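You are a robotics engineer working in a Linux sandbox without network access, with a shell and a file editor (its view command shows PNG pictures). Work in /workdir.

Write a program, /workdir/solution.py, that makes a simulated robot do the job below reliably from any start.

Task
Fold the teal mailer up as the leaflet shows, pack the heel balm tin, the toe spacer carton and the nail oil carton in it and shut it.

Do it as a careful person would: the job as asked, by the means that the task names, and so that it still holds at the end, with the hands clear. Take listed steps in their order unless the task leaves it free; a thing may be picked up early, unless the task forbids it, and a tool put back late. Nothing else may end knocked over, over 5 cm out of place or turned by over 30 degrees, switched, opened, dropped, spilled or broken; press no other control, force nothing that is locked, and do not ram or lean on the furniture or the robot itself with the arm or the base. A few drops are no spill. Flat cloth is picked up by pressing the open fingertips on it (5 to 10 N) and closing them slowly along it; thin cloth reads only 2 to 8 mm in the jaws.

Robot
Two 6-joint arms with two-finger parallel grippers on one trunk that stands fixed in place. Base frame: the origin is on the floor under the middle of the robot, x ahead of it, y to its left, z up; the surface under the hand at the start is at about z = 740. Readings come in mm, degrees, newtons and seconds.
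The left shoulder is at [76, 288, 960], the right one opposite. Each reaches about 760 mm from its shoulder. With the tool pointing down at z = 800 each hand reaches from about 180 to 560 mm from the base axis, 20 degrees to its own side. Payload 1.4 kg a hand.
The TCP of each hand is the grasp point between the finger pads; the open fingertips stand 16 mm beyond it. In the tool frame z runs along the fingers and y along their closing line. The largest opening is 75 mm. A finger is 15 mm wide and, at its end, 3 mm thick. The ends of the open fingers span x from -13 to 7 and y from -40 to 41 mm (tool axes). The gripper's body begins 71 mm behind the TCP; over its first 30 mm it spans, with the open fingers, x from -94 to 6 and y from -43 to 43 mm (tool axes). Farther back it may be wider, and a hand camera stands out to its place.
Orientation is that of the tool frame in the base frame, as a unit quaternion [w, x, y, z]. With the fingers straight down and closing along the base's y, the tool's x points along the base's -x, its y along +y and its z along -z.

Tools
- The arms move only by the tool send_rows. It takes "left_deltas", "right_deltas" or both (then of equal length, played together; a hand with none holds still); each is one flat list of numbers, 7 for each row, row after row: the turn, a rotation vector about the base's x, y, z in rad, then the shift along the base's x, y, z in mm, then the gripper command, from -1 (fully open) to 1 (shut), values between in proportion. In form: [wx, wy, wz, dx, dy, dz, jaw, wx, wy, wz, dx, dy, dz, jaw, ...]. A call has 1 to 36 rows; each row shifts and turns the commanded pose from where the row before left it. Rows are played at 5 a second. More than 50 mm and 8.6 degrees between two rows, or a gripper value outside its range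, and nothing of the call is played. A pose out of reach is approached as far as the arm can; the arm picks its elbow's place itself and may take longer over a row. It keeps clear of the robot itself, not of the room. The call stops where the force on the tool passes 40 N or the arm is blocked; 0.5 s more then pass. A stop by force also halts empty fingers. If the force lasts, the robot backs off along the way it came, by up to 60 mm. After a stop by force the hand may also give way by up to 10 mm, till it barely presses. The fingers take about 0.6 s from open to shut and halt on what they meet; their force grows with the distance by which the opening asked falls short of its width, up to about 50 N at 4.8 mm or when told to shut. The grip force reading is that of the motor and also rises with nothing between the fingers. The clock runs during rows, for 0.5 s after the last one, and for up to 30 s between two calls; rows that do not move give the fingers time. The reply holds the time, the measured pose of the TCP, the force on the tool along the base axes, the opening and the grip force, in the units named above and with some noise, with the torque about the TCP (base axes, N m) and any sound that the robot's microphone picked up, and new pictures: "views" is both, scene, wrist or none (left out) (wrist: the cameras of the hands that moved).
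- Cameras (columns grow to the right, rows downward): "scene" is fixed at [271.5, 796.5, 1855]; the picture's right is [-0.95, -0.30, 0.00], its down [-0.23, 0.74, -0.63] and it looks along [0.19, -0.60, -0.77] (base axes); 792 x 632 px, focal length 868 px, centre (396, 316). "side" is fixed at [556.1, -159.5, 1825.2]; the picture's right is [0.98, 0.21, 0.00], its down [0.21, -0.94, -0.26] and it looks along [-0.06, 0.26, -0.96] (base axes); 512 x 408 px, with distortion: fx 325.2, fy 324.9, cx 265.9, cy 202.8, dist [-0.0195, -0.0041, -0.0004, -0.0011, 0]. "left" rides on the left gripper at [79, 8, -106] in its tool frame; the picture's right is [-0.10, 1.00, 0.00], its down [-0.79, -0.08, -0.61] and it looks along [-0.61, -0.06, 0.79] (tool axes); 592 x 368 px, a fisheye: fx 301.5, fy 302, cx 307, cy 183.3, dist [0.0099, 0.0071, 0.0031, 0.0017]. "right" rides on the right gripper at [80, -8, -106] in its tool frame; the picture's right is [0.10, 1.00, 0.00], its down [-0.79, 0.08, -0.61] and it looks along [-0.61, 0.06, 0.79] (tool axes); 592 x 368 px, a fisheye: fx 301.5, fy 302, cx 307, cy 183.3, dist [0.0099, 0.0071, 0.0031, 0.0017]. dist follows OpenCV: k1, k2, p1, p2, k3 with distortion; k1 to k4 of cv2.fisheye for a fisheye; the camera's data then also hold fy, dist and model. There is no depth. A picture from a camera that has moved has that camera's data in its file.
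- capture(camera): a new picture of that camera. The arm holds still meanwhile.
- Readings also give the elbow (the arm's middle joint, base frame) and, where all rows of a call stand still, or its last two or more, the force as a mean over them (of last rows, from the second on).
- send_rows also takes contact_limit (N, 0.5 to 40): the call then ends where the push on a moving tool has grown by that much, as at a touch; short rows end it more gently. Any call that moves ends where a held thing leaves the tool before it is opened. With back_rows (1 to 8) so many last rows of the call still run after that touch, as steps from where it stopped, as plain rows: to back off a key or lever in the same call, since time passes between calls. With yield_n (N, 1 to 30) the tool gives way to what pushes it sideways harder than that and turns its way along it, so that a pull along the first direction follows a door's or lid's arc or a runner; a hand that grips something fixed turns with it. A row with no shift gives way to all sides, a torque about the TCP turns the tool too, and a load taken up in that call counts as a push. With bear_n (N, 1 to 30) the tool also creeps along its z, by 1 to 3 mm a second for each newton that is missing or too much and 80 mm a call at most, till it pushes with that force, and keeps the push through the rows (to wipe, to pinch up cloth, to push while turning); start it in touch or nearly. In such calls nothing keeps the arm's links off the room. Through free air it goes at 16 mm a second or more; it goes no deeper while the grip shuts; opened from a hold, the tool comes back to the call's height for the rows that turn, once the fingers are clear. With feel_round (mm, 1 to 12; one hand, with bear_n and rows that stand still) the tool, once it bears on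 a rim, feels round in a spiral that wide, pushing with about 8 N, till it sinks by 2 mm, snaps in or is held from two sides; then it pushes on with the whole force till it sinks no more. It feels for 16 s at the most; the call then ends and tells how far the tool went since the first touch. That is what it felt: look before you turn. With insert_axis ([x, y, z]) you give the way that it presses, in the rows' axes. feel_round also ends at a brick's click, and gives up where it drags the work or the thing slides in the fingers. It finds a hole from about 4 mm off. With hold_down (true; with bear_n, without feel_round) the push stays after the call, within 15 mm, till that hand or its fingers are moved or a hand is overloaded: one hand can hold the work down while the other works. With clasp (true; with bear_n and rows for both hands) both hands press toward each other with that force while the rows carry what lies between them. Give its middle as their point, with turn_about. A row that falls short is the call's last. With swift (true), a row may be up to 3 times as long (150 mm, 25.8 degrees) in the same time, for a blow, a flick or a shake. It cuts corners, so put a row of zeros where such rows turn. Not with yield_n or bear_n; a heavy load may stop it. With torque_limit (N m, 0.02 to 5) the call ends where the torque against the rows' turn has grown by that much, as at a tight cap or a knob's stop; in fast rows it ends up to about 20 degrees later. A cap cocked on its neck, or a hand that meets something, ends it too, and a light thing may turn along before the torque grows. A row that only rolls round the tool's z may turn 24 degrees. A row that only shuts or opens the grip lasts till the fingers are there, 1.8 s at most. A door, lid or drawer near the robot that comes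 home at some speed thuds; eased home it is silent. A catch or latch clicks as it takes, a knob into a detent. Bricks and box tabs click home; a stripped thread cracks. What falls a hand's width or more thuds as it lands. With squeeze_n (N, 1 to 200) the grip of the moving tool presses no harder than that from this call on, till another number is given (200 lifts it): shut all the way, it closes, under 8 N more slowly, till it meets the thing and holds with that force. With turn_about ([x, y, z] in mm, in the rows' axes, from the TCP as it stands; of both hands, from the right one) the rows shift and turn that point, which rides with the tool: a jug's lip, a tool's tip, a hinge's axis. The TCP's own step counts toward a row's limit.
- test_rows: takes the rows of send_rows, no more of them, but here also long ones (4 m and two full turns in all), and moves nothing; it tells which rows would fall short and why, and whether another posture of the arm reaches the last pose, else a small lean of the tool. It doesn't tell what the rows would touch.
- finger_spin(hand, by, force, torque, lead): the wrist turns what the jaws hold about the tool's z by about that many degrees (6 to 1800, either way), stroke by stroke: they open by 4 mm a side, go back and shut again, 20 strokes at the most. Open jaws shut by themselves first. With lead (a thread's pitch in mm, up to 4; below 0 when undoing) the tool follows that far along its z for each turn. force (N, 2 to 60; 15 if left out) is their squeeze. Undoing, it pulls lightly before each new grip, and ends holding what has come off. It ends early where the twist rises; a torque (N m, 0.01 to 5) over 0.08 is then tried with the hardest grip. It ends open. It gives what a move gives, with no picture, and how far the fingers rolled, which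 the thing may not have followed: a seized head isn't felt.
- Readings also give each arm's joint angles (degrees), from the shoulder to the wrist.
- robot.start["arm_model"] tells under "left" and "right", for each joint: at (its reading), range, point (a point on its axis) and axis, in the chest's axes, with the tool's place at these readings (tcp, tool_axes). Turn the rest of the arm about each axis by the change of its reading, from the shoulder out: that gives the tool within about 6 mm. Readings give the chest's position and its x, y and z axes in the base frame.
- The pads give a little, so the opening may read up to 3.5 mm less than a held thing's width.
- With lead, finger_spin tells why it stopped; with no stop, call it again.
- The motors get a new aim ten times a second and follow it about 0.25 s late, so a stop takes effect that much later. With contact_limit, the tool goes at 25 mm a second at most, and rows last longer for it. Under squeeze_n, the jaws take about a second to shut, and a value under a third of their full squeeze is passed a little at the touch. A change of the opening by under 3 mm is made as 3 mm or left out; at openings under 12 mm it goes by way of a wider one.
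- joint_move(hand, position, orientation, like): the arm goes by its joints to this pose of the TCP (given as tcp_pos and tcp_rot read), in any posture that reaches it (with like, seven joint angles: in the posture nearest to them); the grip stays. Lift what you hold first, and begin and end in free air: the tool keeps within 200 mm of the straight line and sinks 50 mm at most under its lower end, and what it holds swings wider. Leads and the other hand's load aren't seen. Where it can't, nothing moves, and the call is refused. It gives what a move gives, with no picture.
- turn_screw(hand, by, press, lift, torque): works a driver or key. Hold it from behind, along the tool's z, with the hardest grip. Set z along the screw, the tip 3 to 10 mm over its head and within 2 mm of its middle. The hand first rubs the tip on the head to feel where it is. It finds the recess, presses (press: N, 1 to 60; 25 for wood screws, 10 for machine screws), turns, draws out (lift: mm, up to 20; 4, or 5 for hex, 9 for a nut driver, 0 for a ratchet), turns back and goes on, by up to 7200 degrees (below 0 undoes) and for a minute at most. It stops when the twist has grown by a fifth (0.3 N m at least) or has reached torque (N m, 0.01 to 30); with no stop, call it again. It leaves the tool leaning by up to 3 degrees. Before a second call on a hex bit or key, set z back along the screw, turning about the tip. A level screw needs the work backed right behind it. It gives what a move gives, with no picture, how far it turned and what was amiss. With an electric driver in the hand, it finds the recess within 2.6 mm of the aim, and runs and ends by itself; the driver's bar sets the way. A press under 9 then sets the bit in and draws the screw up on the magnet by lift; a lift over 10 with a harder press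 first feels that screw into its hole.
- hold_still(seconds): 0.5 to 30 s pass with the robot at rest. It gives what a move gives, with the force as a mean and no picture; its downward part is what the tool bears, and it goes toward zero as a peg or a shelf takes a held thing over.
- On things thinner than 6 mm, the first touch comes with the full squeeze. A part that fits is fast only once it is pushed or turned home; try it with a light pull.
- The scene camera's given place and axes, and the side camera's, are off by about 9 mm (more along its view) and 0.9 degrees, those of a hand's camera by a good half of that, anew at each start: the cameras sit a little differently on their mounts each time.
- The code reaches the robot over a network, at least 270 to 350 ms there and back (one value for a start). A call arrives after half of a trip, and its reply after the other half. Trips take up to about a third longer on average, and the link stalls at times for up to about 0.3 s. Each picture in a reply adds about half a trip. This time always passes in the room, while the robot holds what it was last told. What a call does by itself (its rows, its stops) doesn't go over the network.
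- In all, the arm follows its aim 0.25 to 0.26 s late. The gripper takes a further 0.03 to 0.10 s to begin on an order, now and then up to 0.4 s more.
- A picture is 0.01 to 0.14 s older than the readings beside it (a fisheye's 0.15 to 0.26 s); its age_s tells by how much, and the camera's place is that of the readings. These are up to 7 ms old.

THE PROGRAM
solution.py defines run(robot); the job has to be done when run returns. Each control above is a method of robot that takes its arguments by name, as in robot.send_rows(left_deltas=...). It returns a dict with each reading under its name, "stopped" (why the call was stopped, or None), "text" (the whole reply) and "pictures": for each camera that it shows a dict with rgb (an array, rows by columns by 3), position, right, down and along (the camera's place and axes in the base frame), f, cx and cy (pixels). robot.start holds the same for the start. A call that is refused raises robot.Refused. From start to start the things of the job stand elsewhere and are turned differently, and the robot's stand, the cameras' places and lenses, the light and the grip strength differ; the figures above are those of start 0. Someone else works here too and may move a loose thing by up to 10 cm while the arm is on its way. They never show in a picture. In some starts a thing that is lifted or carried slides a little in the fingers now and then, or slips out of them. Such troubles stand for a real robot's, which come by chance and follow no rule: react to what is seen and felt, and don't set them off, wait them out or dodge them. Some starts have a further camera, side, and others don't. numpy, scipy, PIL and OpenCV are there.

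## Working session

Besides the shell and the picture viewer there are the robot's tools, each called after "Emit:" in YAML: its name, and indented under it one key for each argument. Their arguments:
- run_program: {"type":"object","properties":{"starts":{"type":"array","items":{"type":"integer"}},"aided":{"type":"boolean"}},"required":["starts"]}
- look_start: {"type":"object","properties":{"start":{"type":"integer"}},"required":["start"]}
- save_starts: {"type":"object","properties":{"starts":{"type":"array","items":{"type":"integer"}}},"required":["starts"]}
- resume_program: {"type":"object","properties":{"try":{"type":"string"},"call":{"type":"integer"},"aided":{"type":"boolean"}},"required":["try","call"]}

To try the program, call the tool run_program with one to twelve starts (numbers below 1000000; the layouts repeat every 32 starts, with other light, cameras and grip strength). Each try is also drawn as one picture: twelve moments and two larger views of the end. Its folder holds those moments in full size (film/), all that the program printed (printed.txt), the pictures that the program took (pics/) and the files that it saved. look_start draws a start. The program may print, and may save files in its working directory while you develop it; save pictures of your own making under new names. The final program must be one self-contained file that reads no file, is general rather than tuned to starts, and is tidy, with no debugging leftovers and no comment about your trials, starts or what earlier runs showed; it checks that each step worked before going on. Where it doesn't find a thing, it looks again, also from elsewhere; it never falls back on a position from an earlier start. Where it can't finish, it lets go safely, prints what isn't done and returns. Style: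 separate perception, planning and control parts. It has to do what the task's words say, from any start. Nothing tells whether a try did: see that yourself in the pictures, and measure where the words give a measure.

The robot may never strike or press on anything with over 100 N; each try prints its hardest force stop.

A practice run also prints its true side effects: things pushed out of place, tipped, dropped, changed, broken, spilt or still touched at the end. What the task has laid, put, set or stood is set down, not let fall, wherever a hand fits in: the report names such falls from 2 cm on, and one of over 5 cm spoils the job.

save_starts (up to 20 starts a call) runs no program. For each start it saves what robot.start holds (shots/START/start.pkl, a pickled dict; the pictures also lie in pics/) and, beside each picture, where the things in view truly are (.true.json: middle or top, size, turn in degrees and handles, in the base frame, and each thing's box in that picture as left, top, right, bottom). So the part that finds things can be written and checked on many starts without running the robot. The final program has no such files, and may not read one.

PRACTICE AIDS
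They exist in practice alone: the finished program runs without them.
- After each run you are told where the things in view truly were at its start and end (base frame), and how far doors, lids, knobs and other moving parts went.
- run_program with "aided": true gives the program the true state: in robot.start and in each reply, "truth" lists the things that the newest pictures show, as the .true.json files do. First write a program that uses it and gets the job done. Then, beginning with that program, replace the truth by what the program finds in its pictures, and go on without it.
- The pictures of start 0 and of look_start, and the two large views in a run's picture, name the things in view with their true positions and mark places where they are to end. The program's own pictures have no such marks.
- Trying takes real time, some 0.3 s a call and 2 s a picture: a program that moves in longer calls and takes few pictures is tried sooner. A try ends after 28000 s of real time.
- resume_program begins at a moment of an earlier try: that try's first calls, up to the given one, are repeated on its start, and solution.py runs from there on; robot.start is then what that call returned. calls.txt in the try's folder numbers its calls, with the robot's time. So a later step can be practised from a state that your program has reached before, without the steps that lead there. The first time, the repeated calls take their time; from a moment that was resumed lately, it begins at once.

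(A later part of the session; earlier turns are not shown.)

```bash
cd /workdir && ls && wc -l src/*.py dev/*.py && cat dev/t1.py && cat mk.sh
```

```text
dev
last.sh
mk.sh
pics
runs
shots
solution.py
src
start0
tab.py
v
    96 src/10_geom.py
   111 src/20_arm.py
   128 src/30_mailer.py
   311 src/50_plan.py
   374 src/55_moves.py
   145 src/60_control.py
   321 dev/L.py
    17 dev/body.py
    30 dev/cam.py
    90 dev/ctl0.py
    24 dev/e1.py
    20 dev/e2.py
    17 dev/e3.py
    20 dev/e4.py
    16 dev/e5.py
    27 dev/e6.py
    12 dev/e7.py
    30 dev/e8.py
    20 dev/e9.py
    26 dev/fake.py
    13 dev/fitplate.py
    32 dev/geo.py
   111 dev/harness.py
    31 dev/kin.py
     9 dev/lay.py
    43 dev/lib0.py
    65 dev/model0.py
    11 dev/mont.py
    51 dev/off.py
    15 dev/pic.py
    15 dev/runlib.py
    16 dev/t1.py
    24 dev/t2.py
    45 dev/viz.py
  2316 total
DIG=0
def ear(*v): return dict(zip(SWEEP_LIMITS,v))
def script(m):
    m.verbose=True; m.snap=('scene',)
    m.move('right',Way(vec(-4,-99.8,36),force=NO_FORCE),Way(shut=True,opening=9.),still=6,squeeze=16)
    m.move('right',Way(vec(-4,-99.8,20),force=-22*Z),still=3)
    m.move('right',Way(force=-6*Z),still=2,squeeze=200)
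    m.verbose=False; m.snap=()
    release(m,'left')
    do(m,fold_ear,[ear(-9,50,95,-1,44,128),ear(-10,17,250,-1,54,216)],enough=10,side=1,wall='front',angle=158)
    do(m,fold_ear,[ear(-2,45,205,-26,30,252)],enough=10,side=1,wall='back',angle=160)
    m.verbose=True; m.snap=('scene',)
    do(m,roll_side_wall,[dict(lean=28,along=5,first_lean=20)],enough=8,side=1)
    m.verbose=False; m.snap=()
    open_and_leave(m,'left'); m.park('left'); open_and_leave(m,'right'); m.park('right'); m.look('left','right')
def run(robot): dev_run(robot,script,('033',236))
cd /workdir; cat src/[0-8]*.py dev/harness.py dev/$1.py > solution.py
```

```bash
cd /workdir && cat src/10_geom.py src/20_arm.py src/30_mailer.py
```

```text
"""Folds a die-cut mailer, packs three things in it and shuts it.

Lengths are in mm, angles in degrees and forces in N.  The mailer's frame has
its origin on the table under the middle of the base, x toward the lid, y to
the left and z up.
"""
import itertools
import re

import cv2
import numpy as np

# ======================================================================
# Geometry
# ======================================================================

X, Y, Z = np.eye(3)
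DOWN = np.diag([-1., 1., -1.])
TABLE_Z = 740.


def vec(*values):
    return np.array(values, float)


def sin(angle):
    return np.sin(np.radians(angle))


def cos(angle):
    return np.cos(np.radians(angle))


def wrap(angle):
    return (angle + 180.) % 360. - 180.


def heading(azimuth):
    return vec(cos(azimuth), sin(azimuth), 0.)


def unit(v):
    return v / (np.linalg.norm(v, axis=-1, keepdims=True) + 1e-12)


def axis_rotation(axis, angle):
    """Rotation (or a stack of them) about coordinate axis 0, 1 or 2."""
    c, s = cos(angle), sin(angle)
    i, j = (axis + 1) % 3, (axis + 2) % 3
    R = np.zeros(np.shape(angle) + (3, 3))
    R[..., axis, axis] = 1.
    R[..., i, i] = R[..., j, j] = c
    R[..., j, i], R[..., i, j] = s, -s
    return R


def rx(angle):
    return axis_rotation(0, angle)


def ry(angle):
    return axis_rotation(1, angle)


def rz(angle):
    return axis_rotation(2, angle)


def rotation(turn):
    """Rotation matrix of a rotation vector in degrees."""
    return cv2.Rodrigues(np.radians(np.asarray(turn, float)))[0]


def turn_of(R):
    """Rotation vector, in degrees, of a rotation matrix."""
    return np.degrees(cv2.Rodrigues(R)[0][:, 0])


def from_quaternion(q):
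    w, v = q[0], np.array(q[1:], float)
    return rotation(unit(v) * 2 * np.degrees(np.arctan2(np.linalg.norm(v), w)))


def apply(R, v):
    return (R @ np.asarray(v, float)[..., None])[..., 0]


def transposed(R):
    return np.swapaxes(R, -1, -2)


def frame_of(place):
    """Rotation and origin of a thing that stands at (x, y, yaw) on the table."""
    return rz(place[2]), vec(place[0], place[1], TABLE_Z)


# ======================================================================
# Model of the robot
# ======================================================================

SIDE = {'left': 1., 'right': -1.}
OTHER = {'left': 'right', 'right': 'left'}
JOINT_LOW = vec(-148, -88, 2, -88, 2, -118)
JOINT_HIGH = vec(173, 118, 175, 88, 178, 118)
UPPER_ARM, FOREARM, WRIST_LINK, ELBOW_BEND = 264., 252.3, 73.9, 13.76
WRIST_TO_TCP = vec(44., 0., 166.3)
TIP = vec(0., 0., 16.)
OPEN = 75.


def shoulder(hand):
    return vec(60., 300. * SIDE[hand], 960.)


def forward(hand, q):
    """Shoulder, elbow, wrist, wrist centre, TCP and tool axes at joint angles q."""
    s = SIDE[hand]
    q = np.moveaxis(np.asarray(q, float), -1, 0)
    swing = rz(-s * q[0])
    start = shoulder(hand) + 20. * swing[..., 0]
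    elbow = start + UPPER_ARM * (swing @ ry(q[1]))[..., 2]
    wrist = elbow + FOREARM * (swing @ ry(q[1] + q[2] - ELBOW_BEND))[..., 2]
    pitched = swing @ ry(q[1] + q[2] + q[3])
    centre = wrist + WRIST_LINK * pitched[..., 2]
    R = pitched @ rx(s * (90. - q[4])) @ rz(-s * q[5])
    return start, elbow, wrist, centre, centre + R @ WRIST_TO_TCP, R


def inverse(hand, p, R):
    """Joint angles for a tool pose, and how far inside the arm's limits it is."""
    s = SIDE[hand]
    d = p - R @ WRIST_TO_TCP - shoulder(hand)
    swing = np.degrees(np.arctan2(d[..., 1], d[..., 0]))
    M = rz(-swing) @ R
    pitch = (np.degrees(np.arctan2(M[..., 0, 2], M[..., 2, 2])) + 30.) % 360. - 30.
    yaw = np.degrees(np.arcsin(np.clip(-M[..., 1, 2], -1., 1.)))
    N = rx(-yaw) @ ry(-pitch) @ M
    roll = np.degrees(np.arctan2(N[..., 1, 0], N[..., 0, 0]))
    out = np.hypot(d[..., 0], d[..., 1]) - 20. - WRIST_LINK * sin(pitch)
    up = d[..., 2] - WRIST_LINK * cos(pitch)
    span = np.hypot(out, up)
    fold = (span ** 2 - UPPER_ARM ** 2 - FOREARM ** 2) / (2 * UPPER_ARM * FOREARM)
    elbow = np.degrees(np.arccos(np.clip(fold, -1., 1.)))
    lift = np.degrees(np.arctan2(out, up)
                      - np.arctan2(FOREARM * sin(elbow), UPPER_ARM + FOREARM * cos(elbow)))
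    q = np.stack([-s * swing, lift, elbow + ELBOW_BEND, pitch - lift - elbow - ELBOW_BEND,
                  90. - s * yaw, -s * roll], -1)
    margin = np.minimum(q - JOINT_LOW, JOINT_HIGH - q).min(-1)
    return q, np.minimum(margin, 0.5 * (UPPER_ARM + FOREARM - span))


def lever_arms(hand, q, point):
    """Motion of a tool point (m per rad) for each joint, as a 6 x 3 array."""
    *_, p, R = forward(hand, q + np.vstack([np.zeros(6), 0.01 * np.eye(6)]))
    moved = p + R @ point
    return (moved[1:] - moved[0]) / 1000. / np.radians(0.01)


def hand_shape():
    """Balls that stand for the hand: centres, radii and the finger (0: none) of each."""
    balls = []
    depth = (0, 16, 36, 46, 61, 78)
    back_edge, thickness = (-6, -20, -48, -62, -94, -94), (3, 7, 14, 18, 24, 24)
    for finger, d in itertools.product((1, -1), (0, 6, 12, 19, 27, 36, 46, 56, 68)):
        back, half = np.interp(d, depth, back_edge), np.interp(d, depth, thickness) / 2
        for x in np.linspace(7 - half, back + half, 2 + d // 19):
            balls.append((x, finger * half, 16 - d, half, finger))
    balls += [(x, y, -78, 17, 0) for x in (-9, -32, -55, -79) for y in (-28, 0, 28)]
    balls += [(-44, 0, z, 34, 0) for z in (-115, -140, -166, -185)]
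    balls += [(x, 0, z, r, 0) for x, z, r in ((5, -135, 9), (20, -131, 8), (35, -127, 8),
                                              (50, -122, 8), (63, -118, 8), (83, -111, 20))]
    balls = np.array(balls, float)
    return balls[:, :3], balls[:, 3], balls[:, 4]


HAND_CENTRES, HAND_RADII, HAND_FINGER = hand_shape()
LINK_SHARES = [np.arange(1, n + 1) / n for n in (2, 7, 5)]
RADII = np.r_[HAND_RADII, [36.] * 2, [34.] * 7, [40.] * 5]
IS_FINGER = np.r_[HAND_FINGER != 0, [False] * 14]
IS_CAMERA = np.r_[HAND_CENTRES[:, 0] > 10., [False] * 14]
FROM_TIP = np.r_[16. - HAND_CENTRES[:, 2], [300.] * 14]


def arm_balls(hand, q, opening):
    """Centres of the balls that cover hand and arm, for a stack of postures."""
    start, elbow, wrist, centre, p, R = forward(hand, q)
    local = HAND_CENTRES + opening[:, None, None] / 2 * HAND_FINGER[:, None] * Y
    links = [a[:, None] + (b - a)[:, None] * share[:, None] for a, b, share
             in zip((centre, wrist, elbow), (wrist, elbow, start), LINK_SHARES)]
    return np.concatenate([local @ transposed(R) + p[:, None]] + links, 1)


def gap_to_trunk(balls):
    """Room between each ball of hand and wrist and the plate that carries the arms."""
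    b = balls[:, :-12]
    ahead = np.maximum(b[..., 0] - np.where(IS_CAMERA[:-12], 150., 183.), 0.)
    return np.hypot(ahead, np.maximum(b[..., 2] - 880., 0.)) - RADII[:-12] - 12.


def gap_between_arms(a, b):
    """Room between the arms beyond what the robot itself insists on."""
    big = RADII > 6.
    a, b, r = a[:, big], b[:, big], (RADII + np.where(IS_CAMERA, 4., 22.))[big]
    square = (a * a).sum(2)[:, :, None] + (b * b).sum(2)[:, None] - 2 * a @ transposed(b)
    return (np.sqrt(np.maximum(square, 0.)) - r[:, None] - r).min((1, 2))


# ======================================================================
# Model of the mailer
# ======================================================================

CARD = 2.8
HALF_DEPTH, HALF_WIDTH, WALL = 61.5, 103., 63.2
FLANK = {1: 'left', -1: 'right'}


class Panel:
    """A flat part of the blank; it folds up about a crease on its parent."""

    def __init__(self, name, parent, crease, inward, corners):
        self.name, self.parent = name, parent
        self.crease = vec(*crease, 0.)
        self.inward = inward
        self.axis = np.cross(Z, heading(inward))
        self.corners = np.c_[np.array(corners, float), np.zeros(len(corners))]


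def blank_panels():
    def mirrored(corners):
        return [(u, -v) for u, v in corners[::-1]]

    def rectangle(u0, u1, v0, v1):
        return [(u0, v0), (u1, v0), (u1, v1), (u0, v1)]

    rounded = [(283 + 18 * cos(a), 69.5 + 18 * sin(a)) for a in (0, 45, 90)]
    ear = [(64.5, 99.8), (122.7, 99.8), (120.5, 134), (106.5, 158), (68, 158), (64.5, 154)]
    wing = [(128, 91.8), (236, 91.8), (218, 146.5), (178, 146.5), (158, 134), (140, 119), (130, 104)]
    inner = [(-58.5, 173.1), (58.5, 173.1), (55.5, 234.7), (-55.5, 234.7)]
    panels = [
        Panel('base', None, (0, 0), 0, rectangle(-61.5, 61.5, -103, 103)),
        Panel('front', 'base', (-61.5, 0), 0, rectangle(-124.7, -61.5, -99.8, 99.8)),
        Panel('back', 'base', (61.5, 0), 180, rectangle(61.5, 124.7, -99.8, 99.8)),
        Panel('lid', 'back', (124.7, 0), 180, rectangle(124.7, 244, -91.8, 91.8)),
        Panel('tuck', 'lid', (244, 0), 180, [(244, -87.5)] + mirrored(rounded) + rounded + [(244, 87.5)])]
    for s, flank in FLANK.items():
        for name, parent, v, corners in (
                ('front ear', 'front', 99.8, [(-u, v) for u, v in ear[::-1]]),
                ('back ear', 'back', 99.8, ear),
                ('outer', 'base', 103., rectangle(-62.5, 62.5, 103, 166.4)),
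                ('top', flank + ' outer', 166.4, rectangle(-58.5, 58.5, 166.4, 173.1)),
                ('inner', flank + ' top', 173.1, inner),
                ('wing', 'lid', 91.8, wing)):
            panels.append(Panel(f'{flank} {name}', parent, (0, s * v), -90 * s,
                                corners if s > 0 else mirrored(corners)))
    return panels


PANELS = blank_panels()
INDEX = {panel.name: i for i, panel in enumerate(PANELS)}


def panel_borders():
    """Outward normals and offsets of the borders of each panel, padded to eight."""
    normals, offsets = np.zeros((len(PANELS), 8, 3)), np.zeros((len(PANELS), 8))
    for i, panel in enumerate(PANELS):
        n = unit(np.cross(np.roll(panel.corners, -1, 0) - panel.corners, Z))
        normals[i, :len(n)], offsets[i, :len(n)] = n, (n * panel.corners).sum(1)
    return normals, offsets


BORDER_NORMALS, BORDER_OFFSETS = panel_borders()


def panel_frames(angles):
    """Rotation and shift of each panel in the mailer's frame, for (stacks of) crease angles."""
    R = np.zeros(angles.shape + (3, 3))
    p = np.zeros(angles.shape + (3,))
    R[..., 0, :, :], p[..., 0, :] = np.eye(3), CARD / 2 * Z
    for i, panel in enumerate(PANELS[1:], 1):
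        axis = int(np.argmax(np.abs(panel.axis)))
        fold = axis_rotation(axis, angles[..., i] * panel.axis[axis])
        up = INDEX[panel.parent]
        R[..., i, :, :] = R[..., up, :, :] @ fold
        p[..., i, :] = p[..., up, :] + apply(R[..., up, :, :], panel.crease - fold @ panel.crease)
    return R, p


def offsets_from_panels(points, frames):
    """How far points (n, m, 3) lie beside each panel, and how far before its inner face."""
    R, p = frames
    planes = np.concatenate([BORDER_NORMALS @ transposed(R), R[..., None, :, 2]], 2)
    offsets = apply(planes, p)
    offsets[..., :8] += BORDER_OFFSETS
    n = len(points)
    heights = planes.reshape(n, -1, 3).astype('f') @ transposed(points).astype('f')
    heights = heights.reshape(n, len(PANELS), 9, -1) - offsets[..., None].astype('f')
    return np.maximum(heights[:, :, :8].max(2), 0.), heights[:, :, 8]


class Mailer:
    """Where the mailer stands, (x, y, yaw), and how far each crease is folded."""

    def __init__(self, place, angles=None):
        self.place = np.array(place, float)
        self.angles = np.zeros(len(PANELS)) if angles is None else np.array(angles, float)

    def __getitem__(self, name):
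        return self.angles[INDEX[name]]

    def __setitem__(self, name, angle):
        self.angles[INDEX[name]] = angle

    def folded(self, folds):
        other = Mailer(self.place, self.angles)
        for name, angle in folds.items():
            other[name] = angle
        return other

    def in_line(self, name):
        """A panel and those of its flaps that are not yet folded."""
        return [name] + [p.name for p in PANELS if p.parent == name and abs(self[p.name]) < 20.]

    def on_panel(self, name, u, v):
        """A point of the flat blank as it now stands, and the way that folds its panel on."""
        R, p = panel_frames(self.angles)
        i = INDEX[name]
        return R[i] @ vec(u, v, 0.) + p[i], R[i][:, 2]

    def outlines(self):
        """The corners of each panel in the robot's frame."""
        R, p = panel_frames(self.angles)
        turn, origin = frame_of(self.place)
        return [(panel.corners @ R[i].T + p[i]) @ turn.T + origin for i, panel in enumerate(PANELS)]
```

```bash
cd /workdir && cat src/50_plan.py
```

```text
# ======================================================================
# Planning: hand poses, rehearsal of a move, choice of its postures
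# ======================================================================

PARK = vec(-15, 0, 105, 75, 90, 0)
ANYHOW, FROM_OUTSIDE = 1, 2


class Trouble(Exception):
    """A step did not go as it should."""


class Way:
    """A waypoint: the tool's `point` is to be `at` a place, with axes R.

    What is left out stays as it was.  `force` is the push that the hand is to
    exert, `shut` tells the fingers to squeeze (`opening` is then what they are
    expected to reach), `touch` tells which panels the fingers may lie
    against, and how, and `folds` the crease angles that are expected there.
    """

    KEPT = ('at', 'R', 'point', 'opening', 'shut', 'force', 'touch')

    def __init__(self, at=None, R=None, point=None, opening=None, shut=None, force=None,
                 touch=None, folds=None, place=None, step=25., turn=6., rows=1):
        self.at, self.R, self.point, self.opening = at, R, point, opening
        self.shut, self.force, self.touch = shut, force, touch
        self.folds, self.place = folds or {}, place
        self.step, self.turn, self.rows = step, turn, rows

    def following(self, last, place):
        """This waypoint in the robot's frame, filled in from the one before."""
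        turn, origin = frame_of(place)
        full = Way(step=self.step, turn=self.turn, rows=self.rows)
        for key in self.KEPT:
            value = getattr(self, key)
            if value is None:
                value = getattr(last, key)
            elif key in ('at', 'R', 'force'):
                value = turn @ value + (origin if key == 'at' else 0.)
            setattr(full, key, value)
        return full

    def tcp(self):
        return self.at - self.R @ self.point


def free_way(hand, q, opening):
    *_, p, R = forward(hand, q)
    return Way(p + R @ TIP, R, TIP, opening, False, np.zeros(3), {})


class Track:
    """The poses on the way from one full waypoint to the next."""

    def __init__(self, a, b, coarse=False):
        swing = turn_of(b.R @ a.R.T)
        length, angle = np.linalg.norm(b.at - a.at), np.linalg.norm(swing)
        if coarse:
            count = max(length / 30., angle / 15., 1.)
        else:
            count = max(length / b.step, angle / b.turn, np.linalg.norm(b.force - a.force) / 3.,
                        b.rows)
        self.share = share = np.arange(1., np.ceil(count) + 1.) / np.ceil(count)
        self.R = np.array([rotation(swing * t) @ a.R for t in share])
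        self.point, self.force = self.between(a.point, b.point), self.between(a.force, b.force)
        self.p = self.between(a.at, b.at) - apply(self.R, self.point)
        self.opening = self.between(a.opening, b.opening)

    def between(self, a, b):
        return a + np.multiply.outer(self.share, b - a)


class Block:
    """Something on the table that the hands and the mailer have to keep clear of."""

    def __init__(self, place, half, top):
        self.place, self.half, self.top = np.array(place, float), np.array(half, float), top

    def gap(self, points):
        turn, origin = frame_of(self.place)
        local = (points - origin) @ turn
        beside = np.maximum(np.abs(local[..., :2]) - self.half, 0.)
        return np.sqrt((beside ** 2).sum(-1) + np.maximum(local[..., 2] - self.top, 0.) ** 2)


def room_around(balls, places, frames, blocks, touch=None):
    """Room between an arm and each of: mailer, table, other things, trunk; per posture.

    Toward the fingertips less room is asked for, and none at the tips themselves.
    """
    turn = rz(places[:, 2])
    local = (balls[:, :-5] - np.c_[places[:, :2], np.full(len(places), TABLE_Z)][:, None]) @ turn
    beside, before = offsets_from_panels(local, frames)
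    gaps = np.hypot(beside, before) - CARD / 2 - RADII[:-5]
    if touch is not None:
        pose, panel = np.nonzero(touch)
        behind = np.where((beside[pose, panel] < 1.) & (touch[pose, panel] == FROM_OUTSIDE)[:, None],
                          7. - before[pose, panel] - RADII[:-5], 99.)
        gaps[pose, panel] = np.where(IS_FINGER[:-5], behind, gaps[pose, panel])
    counted = FROM_TIP[:-5] > 10.
    scale = np.clip(FROM_TIP[:-5] / 50., 0.25, 1.)
    near = [gaps.min(1), local[..., 2] - RADII[:-5], np.full(local.shape[:2], 99.)]
    for block in blocks:
        near[2] = np.minimum(near[2], block.gap(balls[:, :-5]) - RADII[:-5])
    return np.c_[np.stack([(g / scale)[:, counted].min(1) for g in near], 1),
                 gap_to_trunk(balls).min(1)]


class Mover:
    """What rehearsing a move and making it have in common."""

    def __init__(self, box, stance, blocks):
        self.box, self.stance, self.blocks = box, stance, blocks
        self.grips = {}

    def advance(self, hand, way, coarse=False):
        """Takes over a waypoint; gives the track to it and the mailer as it was before."""
        before = Mailer(self.box.place, self.box.angles)
        if way.place is not None:
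            self.box.place = np.array(way.place, float)
        for name, angle in way.folds.items():
            self.box[name] = angle
        last, self.stance[hand] = self.stance[hand], way.following(self.stance[hand], self.box.place)
        return Track(last, self.stance[hand], coarse), before

    def here(self, hand):
        """Place of the hand's tool point and its axes, in the mailer's frame."""
        turn, origin = frame_of(self.box.place)
        return (self.stance[hand].at - origin) @ turn, turn.T @ self.stance[hand].R


class Rehearsal(Mover):
    """Goes through a move in thought and tells how much room it leaves."""

    def __init__(self, start):
        super().__init__(Mailer(start.box.place, start.box.angles), dict(start.stance), start.blocks)
        self.grips, self.samples = dict(start.grips), []

    def note(self, hand, p, R, opening, places, angles):
        sample = {'places': places, 'angles': angles}
        for h, way in self.stance.items():
            n = len(p)
            touch = np.zeros((n, len(PANELS)), int)
            for name, how in way.touch.items():
                touch[:, INDEX[name]] = how
            pose = (p, R, opening) if h == hand else (
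                np.tile(way.tcp(), (n, 1)), np.tile(way.R, (n, 1, 1)), np.full(n, way.opening))
            sample[h] = pose + (touch,)
        self.samples.append(sample)

    def reach(self, hand, way):
        self.stance[hand] = way = way.following(free_way(hand, PARK, self.stance[hand].opening),
                                                self.box.place)
        self.note(hand, way.tcp()[None], way.R[None], vec(way.opening),
                  self.box.place[None].copy(), self.box.angles[None].copy())

    def move(self, hand, *ways, **_):
        for way in ways:
            track, before = self.advance(hand, way, coarse=True)
            self.note(hand, track.p, track.R, track.opening,
                      track.between(before.place, self.box.place),
                      track.between(before.angles, self.box.angles))

    def park(self, hand):
        self.stance[hand] = free_way(hand, PARK, self.stance[hand].opening)

    def imagine(self, folds):
        """Also asks for room with the creases at these angles."""
        way = self.stance['left']
        self.note('left', way.tcp()[None], way.R[None], vec(way.opening),
                  self.box.place[None].copy(), self.box.folded(folds).angles[None])

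    def look(self, *_, **__):
        pass

    def push_home(self, *_, **__):
        pass

    def until_clicks(self, _, attempts):
        return attempts[:1]

    def check_grip(self, *_, **__):
        pass

    def margins(self):
        """For each pose: the room of each arm (limits, four kinds of gap), then between the arms."""
        places, angles = (np.concatenate([s[key] for s in self.samples]) for key in ('places', 'angles'))
        frames = panel_frames(angles)
        columns, balls = [], []
        for hand in SIDE:
            p, R, opening, touch = (np.concatenate(part) for part in zip(*(s[hand] for s in self.samples)))
            q, margin = inverse(hand, p, R)
            balls.append(arm_balls(hand, q, opening))
            balls[-1] += (p - forward(hand, q)[4])[:, None]
            columns += [2. * margin[:, None], room_around(balls[-1], places, frames, self.blocks, touch)]
        return np.hstack(columns + [gap_between_arms(*balls)[:, None]])


def tunable(**limits):
    """Marks a move whose named arguments may be chosen within these limits."""
    def mark(move):
        move.limits = limits
        return move
    return mark


def rate(start, move, choice):
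    """A smooth measure of the room that a move leaves, and the least room."""
    rehearsal = Rehearsal(start)
    move(rehearsal, **choice)
    margins = rehearsal.margins()
    least = margins.min()
    return least - 4. * np.log(np.exp((least - margins) / 4.).sum(1).mean()), least


def tune(start, move, seeds, enough=12., trials=300):
    """The arguments for a move that leave the most room, found by climbing from the seeds."""
    random = np.random.default_rng(0)
    names = list(move.limits)
    low, high = np.array([move.limits[name] for name in names], float).T
    rated = [(*rate(start, move, seed), seed) for seed in seeds]
    for _, least, seed in rated:
        if least >= enough:
            return seed, least
    best = None
    for score, least, choice in sorted(rated, key=lambda r: -r[0])[:4]:
        spread = 0.08
        for _ in range(trials):
            change = random.normal(0., spread, len(names)) * (random.random(len(names)) < 0.5)
            values = np.clip(vec(*(choice[name] for name in names)) + change * (high - low), low, high)
            trial = {**choice, **dict(zip(names, values))}
            new_score, new_least = rate(start, move, trial)
            spread = np.clip(spread * (1.3 if new_score > score else 0.95), 0.015, 0.15)
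            if new_score > score:
                score, least, choice = new_score, new_least, trial
            if least >= enough:
                return choice, least
        if best is None or least > best[1]:
            best = choice, least
    return best


def free_route(start, hand, q_from, q_to, opening):
    """Postures by which an arm gets through free air from one posture to another."""
    other = start.stance[OTHER[hand]]
    other_balls = arm_balls(OTHER[hand], inverse(OTHER[hand], other.tcp(), other.R)[0][None],
                            vec(other.opening))
    R, p = panel_frames(start.box.angles)

    def room(q):
        n = len(q)
        balls = arm_balls(hand, q, np.full(n, opening))
        frames = np.broadcast_to(R, (n,) + R.shape), np.broadcast_to(p, (n,) + p.shape)
        around = room_around(balls, np.tile(start.box.place, (n, 1)), frames, start.blocks)
        tips = balls[:, FROM_TIP < 1., 2].min(1) - TABLE_Z
        return np.c_[around, tips, gap_between_arms(balls, other_balls)].min(1)

    nodes = [q_from, q_to, PARK]
    random = np.random.default_rng(0)
    for q in (q_from, q_to, (q_from + q_to) / 2):
        *_, tcp, axes = forward(hand, q)
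        shifts = [60 * Z, 120 * Z, 190 * Z, -60 * axes[:, 2], -120 * axes[:, 2]]
        shifts += list(random.normal(0., 70., (14, 3)) + 70 * Z)
        lifted, margin = inverse(hand, tcp + np.array(shifts), np.tile(axes, (len(shifts), 1, 1)))
        nodes += list(lifted[margin > 3.]) + [(q + PARK) / 2 + random.normal(0., 10., 6) for _ in range(4)]
    nodes = np.clip(nodes, JOINT_LOW + 2., JOINT_HIGH - 2.)
    nodes[:2] = q_from, q_to
    own = room(nodes)
    tcp = forward(hand, nodes)[4]
    length = (np.linalg.norm(tcp[:, None] - tcp, axis=2)
              + 3. * np.abs(nodes[:, None] - nodes).max(2) + 30.)
    for asked in (25., 12., 4.):
        cost = length.copy()
        unfit = np.nonzero(own[2:] < asked)[0] + 2
        cost[unfit] = cost[:, unfit] = np.inf
        checked = set()
        while True:
            route = shortest_route(cost)
            if route is None:
                break
            for i, j in zip(route, route[1:]):
                if (i, j) not in checked:
                    checked.add((i, j))
                    share = np.linspace(0., 1., int(length[i, j] / 15.) + 2)
                    need = np.minimum(np.minimum(own[i] - 4. + 0.1 * share * length[i, j],
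                                                 own[j] - 4. + 0.1 * (1. - share) * length[i, j]), asked)
                    if (room(nodes[i] + share[:, None] * (nodes[j] - nodes[i])) < need).any():
                        cost[i, j] = cost[j, i] = np.inf
                        break
            else:
                return nodes[route]
    raise Trouble(f'the {hand} arm finds no free way')


def shortest_route(cost):
    """Cheapest chain of nodes from node 0 to node 1, or None."""
    total, came_from = cost[0].copy(), np.zeros(len(cost), int)
    total[0] = 0.
    for _ in range(4):
        via = total[:, None] + cost
        better = via.min(0) < total
        came_from[better], total[better] = via.argmin(0)[better], via.min(0)[better]
    if not np.isfinite(total[1]):
        return None
    route = [1]
    while route[-1]:
        route.append(int(came_from[route[-1]]))
    return route[::-1]
```

```bash
cd /workdir && cat src/55_moves.py
```

```text
# ======================================================================
# Planning: the moves
# ======================================================================

NO_FORCE = np.zeros(3)


def rest_after(angle):
    """Where a crease comes to rest after it was folded this far."""
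    return max(0.56 * (angle - 7.), 0.)


def posture(lean_u, lean_v, camera):
    """Tool axes: the hand leans over the mailer by these angles, its camera toward an azimuth."""
    return rotation(vec(-lean_v, lean_u, 0.)) @ rz(camera + 180.) @ DOWN


def tip_corner(R, direction):
    """The point of the shut fingertips that leads in this direction."""
    d = direction @ R
    return vec(.5 + 6.5 * np.tanh(8. * d[0]), 3. * np.tanh(8. * d[1]), 16.)


class Fork:
    """The two fingers astride a panel's free edge, closing across its crease.

    The outer finger is the one beyond the edge.  `camera` (1 or -1) is the side
    of the hand's camera and `lean` the hand's lean along the crease, toward it.
    """

    def __init__(self, name, camera, lean, along):
        panel = PANELS[INDEX[name]]
        self.azimuth, self.camera, self.lean = panel.inward, camera, lean
        self.inward = heading(panel.inward)
        self.crease = panel.crease + along * panel.axis + CARD / 2 * Z
        self.length = ((panel.crease - panel.corners) @ self.inward).max()

    def axes(self, tilt):
        """The hand leans outward, over the free edge, by tilt."""
        return (rz(self.azimuth) @ ry(-tilt) @ rx(-self.camera * self.lean)
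                @ rz(180. + 90. * self.camera) @ DOWN)

    def outer(self, opening):
        return vec(.5 + 6.5 * np.tanh(self.lean / 5.), -self.camera * opening / 2, 16.)

    def inner(self, opening):
        return self.outer(-opening)

    def ray(self, angle):
        return sin(angle) * Z - cos(angle) * self.inward

    def on_panel(self, angle, radius):
        return self.crease + radius * self.ray(angle)


@tunable(lean=(-35, 35), along=(-75, 75))
def pry_up(m, hand, name, camera, lean, along, tilt):
    """Lifts a flat panel: one finger pins the crease, the other pinches the edge and rises."""
    fork = Fork(name, camera, lean, along)
    foot = fork.on_panel(0., -7.) + CARD / 2 * Z
    m.reach(hand, Way(foot + 35 * Z, fork.axes(3.), fork.inner(OPEN), OPEN, touch={name: ANYHOW}))
    m.look(hand)
    m.move(hand, Way(foot + 6 * Z, step=10.), Way(foot, step=2.), Way(force=-16 * Z), still=1)
    m.move(hand, Way(force=2 * fork.inward - 16 * Z, shut=True), still=5, squeeze=10.)
    m.check_grip(hand, fork.length - 8., OPEN - 2.)
    m.move(hand, Way(R=fork.axes(-10.), turn=2., folds={name: 12.}),
           Way(R=fork.axes(-tilt), turn=3., folds={name: tilt}))
    rest = rest_after(tilt + 2.)
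    m.move(hand, Way(R=fork.axes(-rest), turn=5., folds={name: rest}), Way(force=-5 * Z, shut=False, rows=2),
           Way(foot + 5 * Z, force=NO_FORCE), Way(foot + 35 * Z))


def take_hold(m, hand, name, fork, tilt, deepest=46.):
    """Clamps a raised panel between the fingers; gives the grip's distance from the crease."""
    def layout():
        angle = m.box[name]
        slant = min(tilt, 90. - angle)
        return angle, slant, min(deepest, fork.length * sin(angle) / cos(slant))

    def outer_at(angle):
        return fork.on_panel(angle, fork.length) - depth * fork.ray(90. - slant) - CARD / 2 * fork.inward

    def spanned(angle):
        return CARD + min(depth * np.tan(np.radians(90. - slant - angle)), fork.length * cos(angle))

    start, slant, depth = layout()
    wide = min(spanned(start) + 26., OPEN)
    m.reach(hand, Way(outer_at(start) - 12 * fork.inward + (depth + 15.) * fork.ray(90. - slant),
                      fork.axes(slant), fork.outer(wide), wide, touch=dict.fromkeys(m.box.in_line(name), ANYHOW)))
    m.look(hand)
    start, slant, depth = layout()
    wide = min(spanned(start) + 26., OPEN)
    beside = outer_at(start) - 12 * fork.inward
    narrow = spanned(start) + 3.
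    m.move(hand, Way(beside + (depth + 10.) * fork.ray(90. - slant), fork.axes(slant), fork.outer(wide), wide),
           Way(beside, step=10.), Way(outer_at(start), step=6.),
           Way(point=fork.outer(narrow), opening=narrow, rows=3), Way(shut=True, force=-2 * Z),
           still=3, squeeze=HARDEST_GRIP)
    m.move(hand, *(Way(outer_at(a), point=fork.outer(spanned(a)), opening=spanned(a), folds={name: a},
                       force=-4 * Z, step=8.) for a in np.linspace(start, 90. - slant, 4)), still=1)
    m.check_grip(hand, 0.3, 9.)
    return fork.length - depth


def clamped(name, fork, radius, angle, **more):
    """The waypoint at which the clamped panel stands at this angle."""
    return Way(fork.on_panel(angle, radius), fork.axes(90. - angle), fork.outer(0.),
               folds={name: angle}, **more)


def swing_to(m, name, fork, radius, angle, **more):
    count = int(abs(angle - m.box[name]) / 15.) + 1
    return [clamped(name, fork, radius, a, **more) for a in np.linspace(m.box[name], angle, count + 1)[1:]]


def let_go(m, hand, name, fork, radius, tilt, rest):
    angle = max(rest, 90. - tilt)
    m.move(hand, *swing_to(m, name, fork, radius, angle, force=-2 * Z))
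    wide = min(24. + fork.length * sin(angle - rest), OPEN)
    spot = fork.on_panel(angle, radius) + 10 * fork.ray(angle + 90.)
    m.move(hand, Way(spot + 8 * Z, point=fork.inner(wide), opening=wide, shut=False, force=NO_FORCE,
                     rows=4, folds={name: rest}),
           Way(spot + (fork.length - radius + 20.) * fork.ray(angle), step=15.))


@tunable(lean=(-45, 45), along=(-70, 70), tilt=(5, 35))
def hold(m, hand, camera, lean, along, tilt, route):
    """Takes the mailer by its front wall, slides it along a route of places and keeps hold of it."""
    fork = Fork('front', camera, lean, along)
    rest = max(m.box['front'], rest_after(86.))
    radius = take_hold(m, hand, 'front', fork, tilt, 46. if m.box['front'] < 60. else 36.)
    angle = max(86., rest)
    m.move(hand, *swing_to(m, 'front', fork, radius, angle, force=-4 * Z),
           *(clamped('front', fork, radius, angle, force=-3 * Z, place=place, step=18., turn=5.)
             for place in route), Way(force=-6 * Z))
    m.grips[hand] = 'front', fork, radius, tilt, rest


def release(m, hand):
    let_go(m, hand, *m.grips.pop(hand))


@tunable(**hold.limits)
def carry(m, hand, **how):
    hold(m, hand, **how)
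    release(m, hand)


@tunable(lean=(-30, 30), along=(-50, 50), tilt=(20, 45))
def set_front_wall(m, hand, camera, lean, along, tilt, angle):
    """Folds the front wall so far over that it springs back to upright."""
    fork = Fork('front', camera, lean, along)
    radius = take_hold(m, hand, 'front', fork, tilt, 34.)
    m.move(hand, *swing_to(m, 'front', fork, radius, angle, force=-5 * Z), still=2)
    let_go(m, hand, 'front', fork, radius, tilt, rest_after(angle))


def press_down(m, hand, u, v, R, force, height=CARD):
    """Pins the mailer to the table with the shut fingertips."""
    spot = vec(u, v, height)
    m.reach(hand, Way(spot + 15 * Z - 25 * R[:, 2], R, tip_corner(R, -Z), 0.))
    m.look(hand)
    m.move(hand, Way(spot + 6 * Z, step=12.), Way(spot, step=3.), Way(force=-force * Z))


def lift_off(m, hand, distance=40.):
    at, R = m.here(hand)
    m.move(hand, Way(force=NO_FORCE), Way(at + 10 * Z, step=10.), Way(at + 10 * Z - distance * R[:, 2]))


def fingertip_on(m, name, u, v, folds, R, force, **more):
    """The waypoint at which the shut fingertips have pushed a panel to these angles."""
    spot, normal = m.box.folded(folds).on_panel(name, u, v)
    return Way(spot - CARD / 2 * normal, R, tip_corner(R, normal), force=force * normal, folds=folds, **more)


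@tunable(u=(-15, 30), v=(25, 65), lean_u=(-45, 0), lean_v=(-30, 30), camera=(40, 140))
def pin_for_lid(m, u, v, lean_u, lean_v, camera):
    """The right hand pins the base where the lid won't meet it."""
    press_down(m, 'right', u, v, posture(lean_u, lean_v, camera), 22.)
    m.imagine({'back': 103., 'lid': 3.})


@tunable(lean=(-25, 45), azimuth=(180, 200))
def lift_lid(m, lean, azimuth, push=8., angle=55.):
    """The outer finger's pad bears on the far edge of a wing and takes it up by friction."""
    fork = Fork('back', -1, lean, 0.)
    fork.azimuth = azimuth
    inward, edge, wide, tilt = heading(azimuth), vec(230., 110., 0.), 45., 8.
    m.reach('left', Way(edge - 14 * inward + 30 * Z, fork.axes(tilt), fork.outer(wide), wide, touch={'left wing': ANYHOW}))
    m.look('left')

    def lifted(wall, push, lift):
        folds = {'back': wall, 'lid': min(.7 * wall, 4. * lift)}
        spot, normal = m.box.folded(folds).on_panel('left wing', *edge[:2])
        toward = unit(vec(HALF_DEPTH, 65., 0.) - spot)
        return Way(spot, fork.axes(tilt - .5 * (wall + folds['lid'])), force=push * toward + lift * normal,
                   folds=folds, step=12.)

    m.move('left', Way(edge - 14 * inward + 8 * Z, step=10.), Way(edge - 14 * inward + Z, force=-4 * Z, step=2.),
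           Way(edge + Z, force=4 * inward - 3 * Z, rows=4), Way(force=push * inward - 2 * Z, rows=2))
    m.move('left', *(lifted(wall, push, 1.8) for wall in (3., 9., 18., 30., 42., angle)),
           lifted(.7 * angle, push, .8), lifted(rest_after(angle - 15.), 0., 0.))
    at, R = m.here('left')
    m.move('left', Way(at - 15 * inward - 40 * R[:, 2]))


def behind_lid(m, lean, along, wall, u, moment):
    """The waypoint at which the left fingertips, behind the lid at u, hold the back wall at this angle."""
    R = Fork('back', -1, lean, 0.).axes(np.clip(132. - wall, 10., 52.))
    folds = {'back': wall, 'lid': moment / 30. * (u - 124.7) / (u - HALF_DEPTH)}
    return fingertip_on(m, 'lid', u, along, folds, R, moment / (u - HALF_DEPTH), step=18.)


def get_behind_lid(m, lean, along, u):
    first = behind_lid(m, lean, along, m.box['back'], u, 0.)
    m.reach('left', Way(first.at + 55 * X - 18 * Z, first.R, first.point, 0., touch=dict.fromkeys(('tuck', 'lid', 'back'), ANYHOW)))
    m.look('left')
    m.move('left', Way(behind_lid(m, lean, along, m.box['back'], u, 0.).at - 22 * Z))


def leave_lid(m, lean, along, rest):
    last = behind_lid(m, lean, along, rest, 255. if rest < 65. else 170., 0.)
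    m.move('left', last, Way(last.at + 45 * X - 5 * Z))


@tunable(lean=(-25, 25), along=(10, 60))
def raise_back_wall(m, lean, along):
    """With the base pinned, sweeps the lid over as far as the pinning hand allows."""
    get_behind_lid(m, lean, along, 280.)
    path = [(m.box['back'] + 15., 278.), (56., 270.), (72., 240.), (85., 205.), (95., 180.), (104., 165.)]
    m.move('left', *(behind_lid(m, lean, along, wall, u, 330.) for wall, u in path))
    m.move('left', behind_lid(m, lean, along, 90., 190., 200.), behind_lid(m, lean, along, 70., 230., 100.))
    leave_lid(m, lean, along, rest_after(92.))


@tunable(lean=(-25, 25), along=(15, 65), stop_lean_u=(-60, -35), stop_lean_v=(-25, 25), stop_camera=(40, 140))
def set_back_wall(m, lean, along, stop_lean_u, stop_lean_v, stop_camera, angle):
    """Folds the back wall so far over that it springs back to upright; the right hand stops the mailer."""
    R = posture(stop_lean_u, stop_lean_v, stop_camera)

    def stop():
        return m.box.on_panel('front', -HALF_DEPTH - 22., along)[0] - CARD / 2 * X

    m.reach('right', Way(stop() - 20 * X + 20 * Z, R, tip_corner(R, X), 0., touch={'front': ANYHOW}))
    m.look('right')
    m.move('right', Way(stop() - 10 * X), Way(stop(), step=5.), Way(force=X))
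    get_behind_lid(m, lean, along, 255.)
    path = [(m.box['back'] + 9., 245., 60.), (72., 185., 120.), (82., 152., 180.), (95., 140., 250.),
            (115., 136., 330.), (137., 130., 380.)]
    m.move('left', *(behind_lid(m, lean, along, *row) for row in path))
    m.move('right', Way(stop() - 60 * X + 15 * Z, force=NO_FORCE))
    m.park('right')
    m.move('left', behind_lid(m, lean, along, angle, 126., 500.))
    m.push_home('left', m.box.on_panel('back', 126., along)[1], 12.)
    m.move('left', *(behind_lid(m, lean, along, wall, 135., moment) for wall, moment in ((135., 250.), (105., 100.))))
    leave_lid(m, lean, along, rest_after(angle - 12.))


SWEEP_LIMITS = dict(first_u=(-50, 50), first_v=(-20, 65), first_camera=(60, 300),
                    last_u=(-55, 50), last_v=(-40, 65), last_camera=(60, 300))


def sweep(m, side, name, spots, moment, angle, first, last, giving=0.):
    """Folds a flap about an upright crease with the shut fingertips, from one posture to another."""
    hand, start = FLANK[side], m.box[name]
    radius = abs(spots[0][1] - PANELS[INDEX[name]].crease[1])
    parent = PANELS[INDEX[name]].parent
    upright = m.box[parent]

    def pushing(a, share=1.):
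        done = np.clip(a / angle, 0., 1.)
        u, v, camera = first + done * (last - first)
        spot = spots[0] + done * (spots[1] - spots[0])
        folds = {name: a, parent: min(upright + share * giving * (cos(a) + .6), 92.)}
        return fingertip_on(m, name, *spot, folds, posture(u, side * v, side * camera),
                            share * moment / radius, step=8.)

    clear = pushing(start - 22., 0.)
    m.reach(hand, Way(clear.at - 45 * clear.R[:, 2], clear.R, clear.point, 0., touch={name: FROM_OUTSIDE}))
    m.look(hand)
    start, upright = m.box[name], m.box[parent]
    m.move(hand, Way(pushing(start - 22., 0.).at, step=15.), pushing(start, 0.),
           *(pushing(a) for a in np.linspace(start, angle, 9)[1:]), still=1)
    rest = rest_after(angle)
    clear = pushing(rest - 20., 0.)
    m.move(hand, pushing(angle - 25., .6), pushing(angle - 50., .3), pushing(rest, 0.), Way(clear.at, clear.R, clear.point),
           Way(clear.at - 45 * clear.R[:, 2]))


@tunable(**SWEEP_LIMITS)
def fold_ear(m, side, wall, angle, first_u, first_v, first_camera, last_u, last_v, last_camera):
    spots = vec((-98., 145.), (-98., 145.)) if wall == 'front' else vec((86., 147.), (98., 145.))
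    sweep(m, side, f'{FLANK[side]} {wall} ear', spots * (1., side), 90., angle, vec(first_u, first_v, first_camera),
          vec(last_u, last_v, last_camera), giving=0. if wall == 'front' else 7.)


def tip_up(m, hand, side, angle):
    """The holding hand rolls the mailer about the lower edge of its own side."""
    at, R = m.here(hand)
    pivot, turn = -side * HALF_WIDTH * Y, rx(side * angle)
    m.move(hand, Way(pivot + turn @ (at - pivot), turn @ R, force=-6 * Z * (angle < 0.), turn=3.))


@tunable(lean=(0, 45), along=(-25, 25), first_lean=(-10, 45))
def roll_side_wall(m, side, lean, along, first_lean):
    """Raises a side wall, rolls it over the ears and pinches it until its tabs are in their slots."""
    hand = FLANK[side]
    outer, top, inner = (f'{hand} {part}' for part in ('outer', 'top', 'inner'))

    def fork(share):
        return Fork(outer, -side, first_lean + share * (lean - first_lean), 0.)

    def pushing(wall, roll, radius, tilt, opening, force):
        folds = {outer: wall, top: roll / 2, inner: roll / 2}
        spot, normal = m.box.folded(folds).on_panel(inner, along, side * (173.1 + radius))
        f = fork(min((wall + roll) / 150., 1.))
        return Way(spot - CARD / 2 * normal, f.axes(tilt), f.inner(opening + 6. * (roll < 90.)), opening,
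                   force=force * normal, folds=folds, step=14.)

    m.look(hand)
    under = vec(along, side * 212., 12.)
    first = pushing(0., 0., 40., 52., 0., 0.)
    m.reach(hand, Way(under + vec(0., side * 50., 35.), first.R, first.point, 0., touch=dict.fromkeys((outer, top, inner, hand + ' front ear', hand + ' back ear'), ANYHOW)))
    tip_up(m, OTHER[hand], side, 11.)
    m.move(hand, Way(under + side * 35 * Y, folds={outer: 20.}), Way(under))
    m.move(hand, pushing(28., 5., 42., 52., 0., 1.5))
    tip_up(m, OTHER[hand], side, -11.)
    m.move(hand, pushing(45., 8., 42., 52., 0., 1.7), pushing(65., 8., 38., 48., 0., 1.8), pushing(88., 10., 42., 35., 0., 2.))
    m.move(hand, pushing(92., 45., 47., 25., 60., 4.), pushing(92., 70., 47., 18., 70., 4.), pushing(91., 95., 47., 12., 64., 4.))

    def pinching(roll, tilt):
        way = pushing(90., roll, 47., tilt, 0., 0.)
        way.opening = (HALF_WIDTH + CARD / 2 - side * way.at[1]) / cos(tilt) + 2.
        way.point, way.force = fork(1.).inner(way.opening), 4. * cos(roll - 90.) * -Z - Z
        return way

    m.move(hand, pinching(115., 10.), pinching(135., 6.), pinching(155., 3.))
    astride = Way(vec(along, side * 99.8, 26.), fork(1.).axes(0.), fork(1.).inner(0.), 9., force=-2 * Z,
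                  folds={top: 90., inner: 90.}, shut=True, rows=3)
    m.move(hand, astride, still=4, squeeze=HARDEST_GRIP)
    for squeeze in m.until_clicks(2, (12., 16., 9., 20.)):
        m.move(hand, Way(force=NO_FORCE), Way(opening=20., shut=False, rows=2),
               Way(astride.at + 10 * Z), still=1)
        m.move(hand, Way(opening=9., shut=True), still=6, squeeze=squeeze)
        m.move(hand, Way(astride.at - 6 * Z, force=-(6. + squeeze) * Z), still=3)
    m.move(hand, Way(force=-6 * Z), still=2, squeeze=HARDEST_GRIP)


def open_and_leave(m, hand, opening=28., distance=75.):
    m.move(hand, Way(force=NO_FORCE), Way(opening=opening, shut=False, rows=3))
    at, R = m.here(hand)
    m.move(hand, Way(at - distance * R[:, 2]))


@tunable(lean_u=(0, 45), lean_v=(10, 65), camera=(60, 300))
def stand_back_wall(m, side, lean_u, lean_v, camera):
    """Nudges the back wall on until its ears rest on the base."""
    hand, R = FLANK[side], posture(lean_u, side * lean_v, side * camera)

    def pushing(angle, force):
        return fingertip_on(m, 'back', 108., side * 88., {'back': angle}, R, force, step=8.)

    clear = pushing(m.box['back'], 0.)
    m.reach(hand, Way(clear.at + 18 * X - 40 * R[:, 2], R, clear.point, 0.,
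                      touch=dict.fromkeys(('back', 'lid', hand + ' wing'), FROM_OUTSIDE)))
    m.look(hand)
    m.move(hand, Way(pushing(m.box['back'], 0.).at + 18 * X), pushing(m.box['back'], 0.), pushing(92., 3.), still=1)
    m.move(hand, Way(pushing(90., 0.).at + 18 * X, force=NO_FORCE), Way(clear.at + 18 * X - 40 * R[:, 2]))


def set_hold(m, hand, angle):
    name, fork, radius, *_ = m.grips[hand]
    m.move(hand, clamped(name, fork, radius, angle))
```

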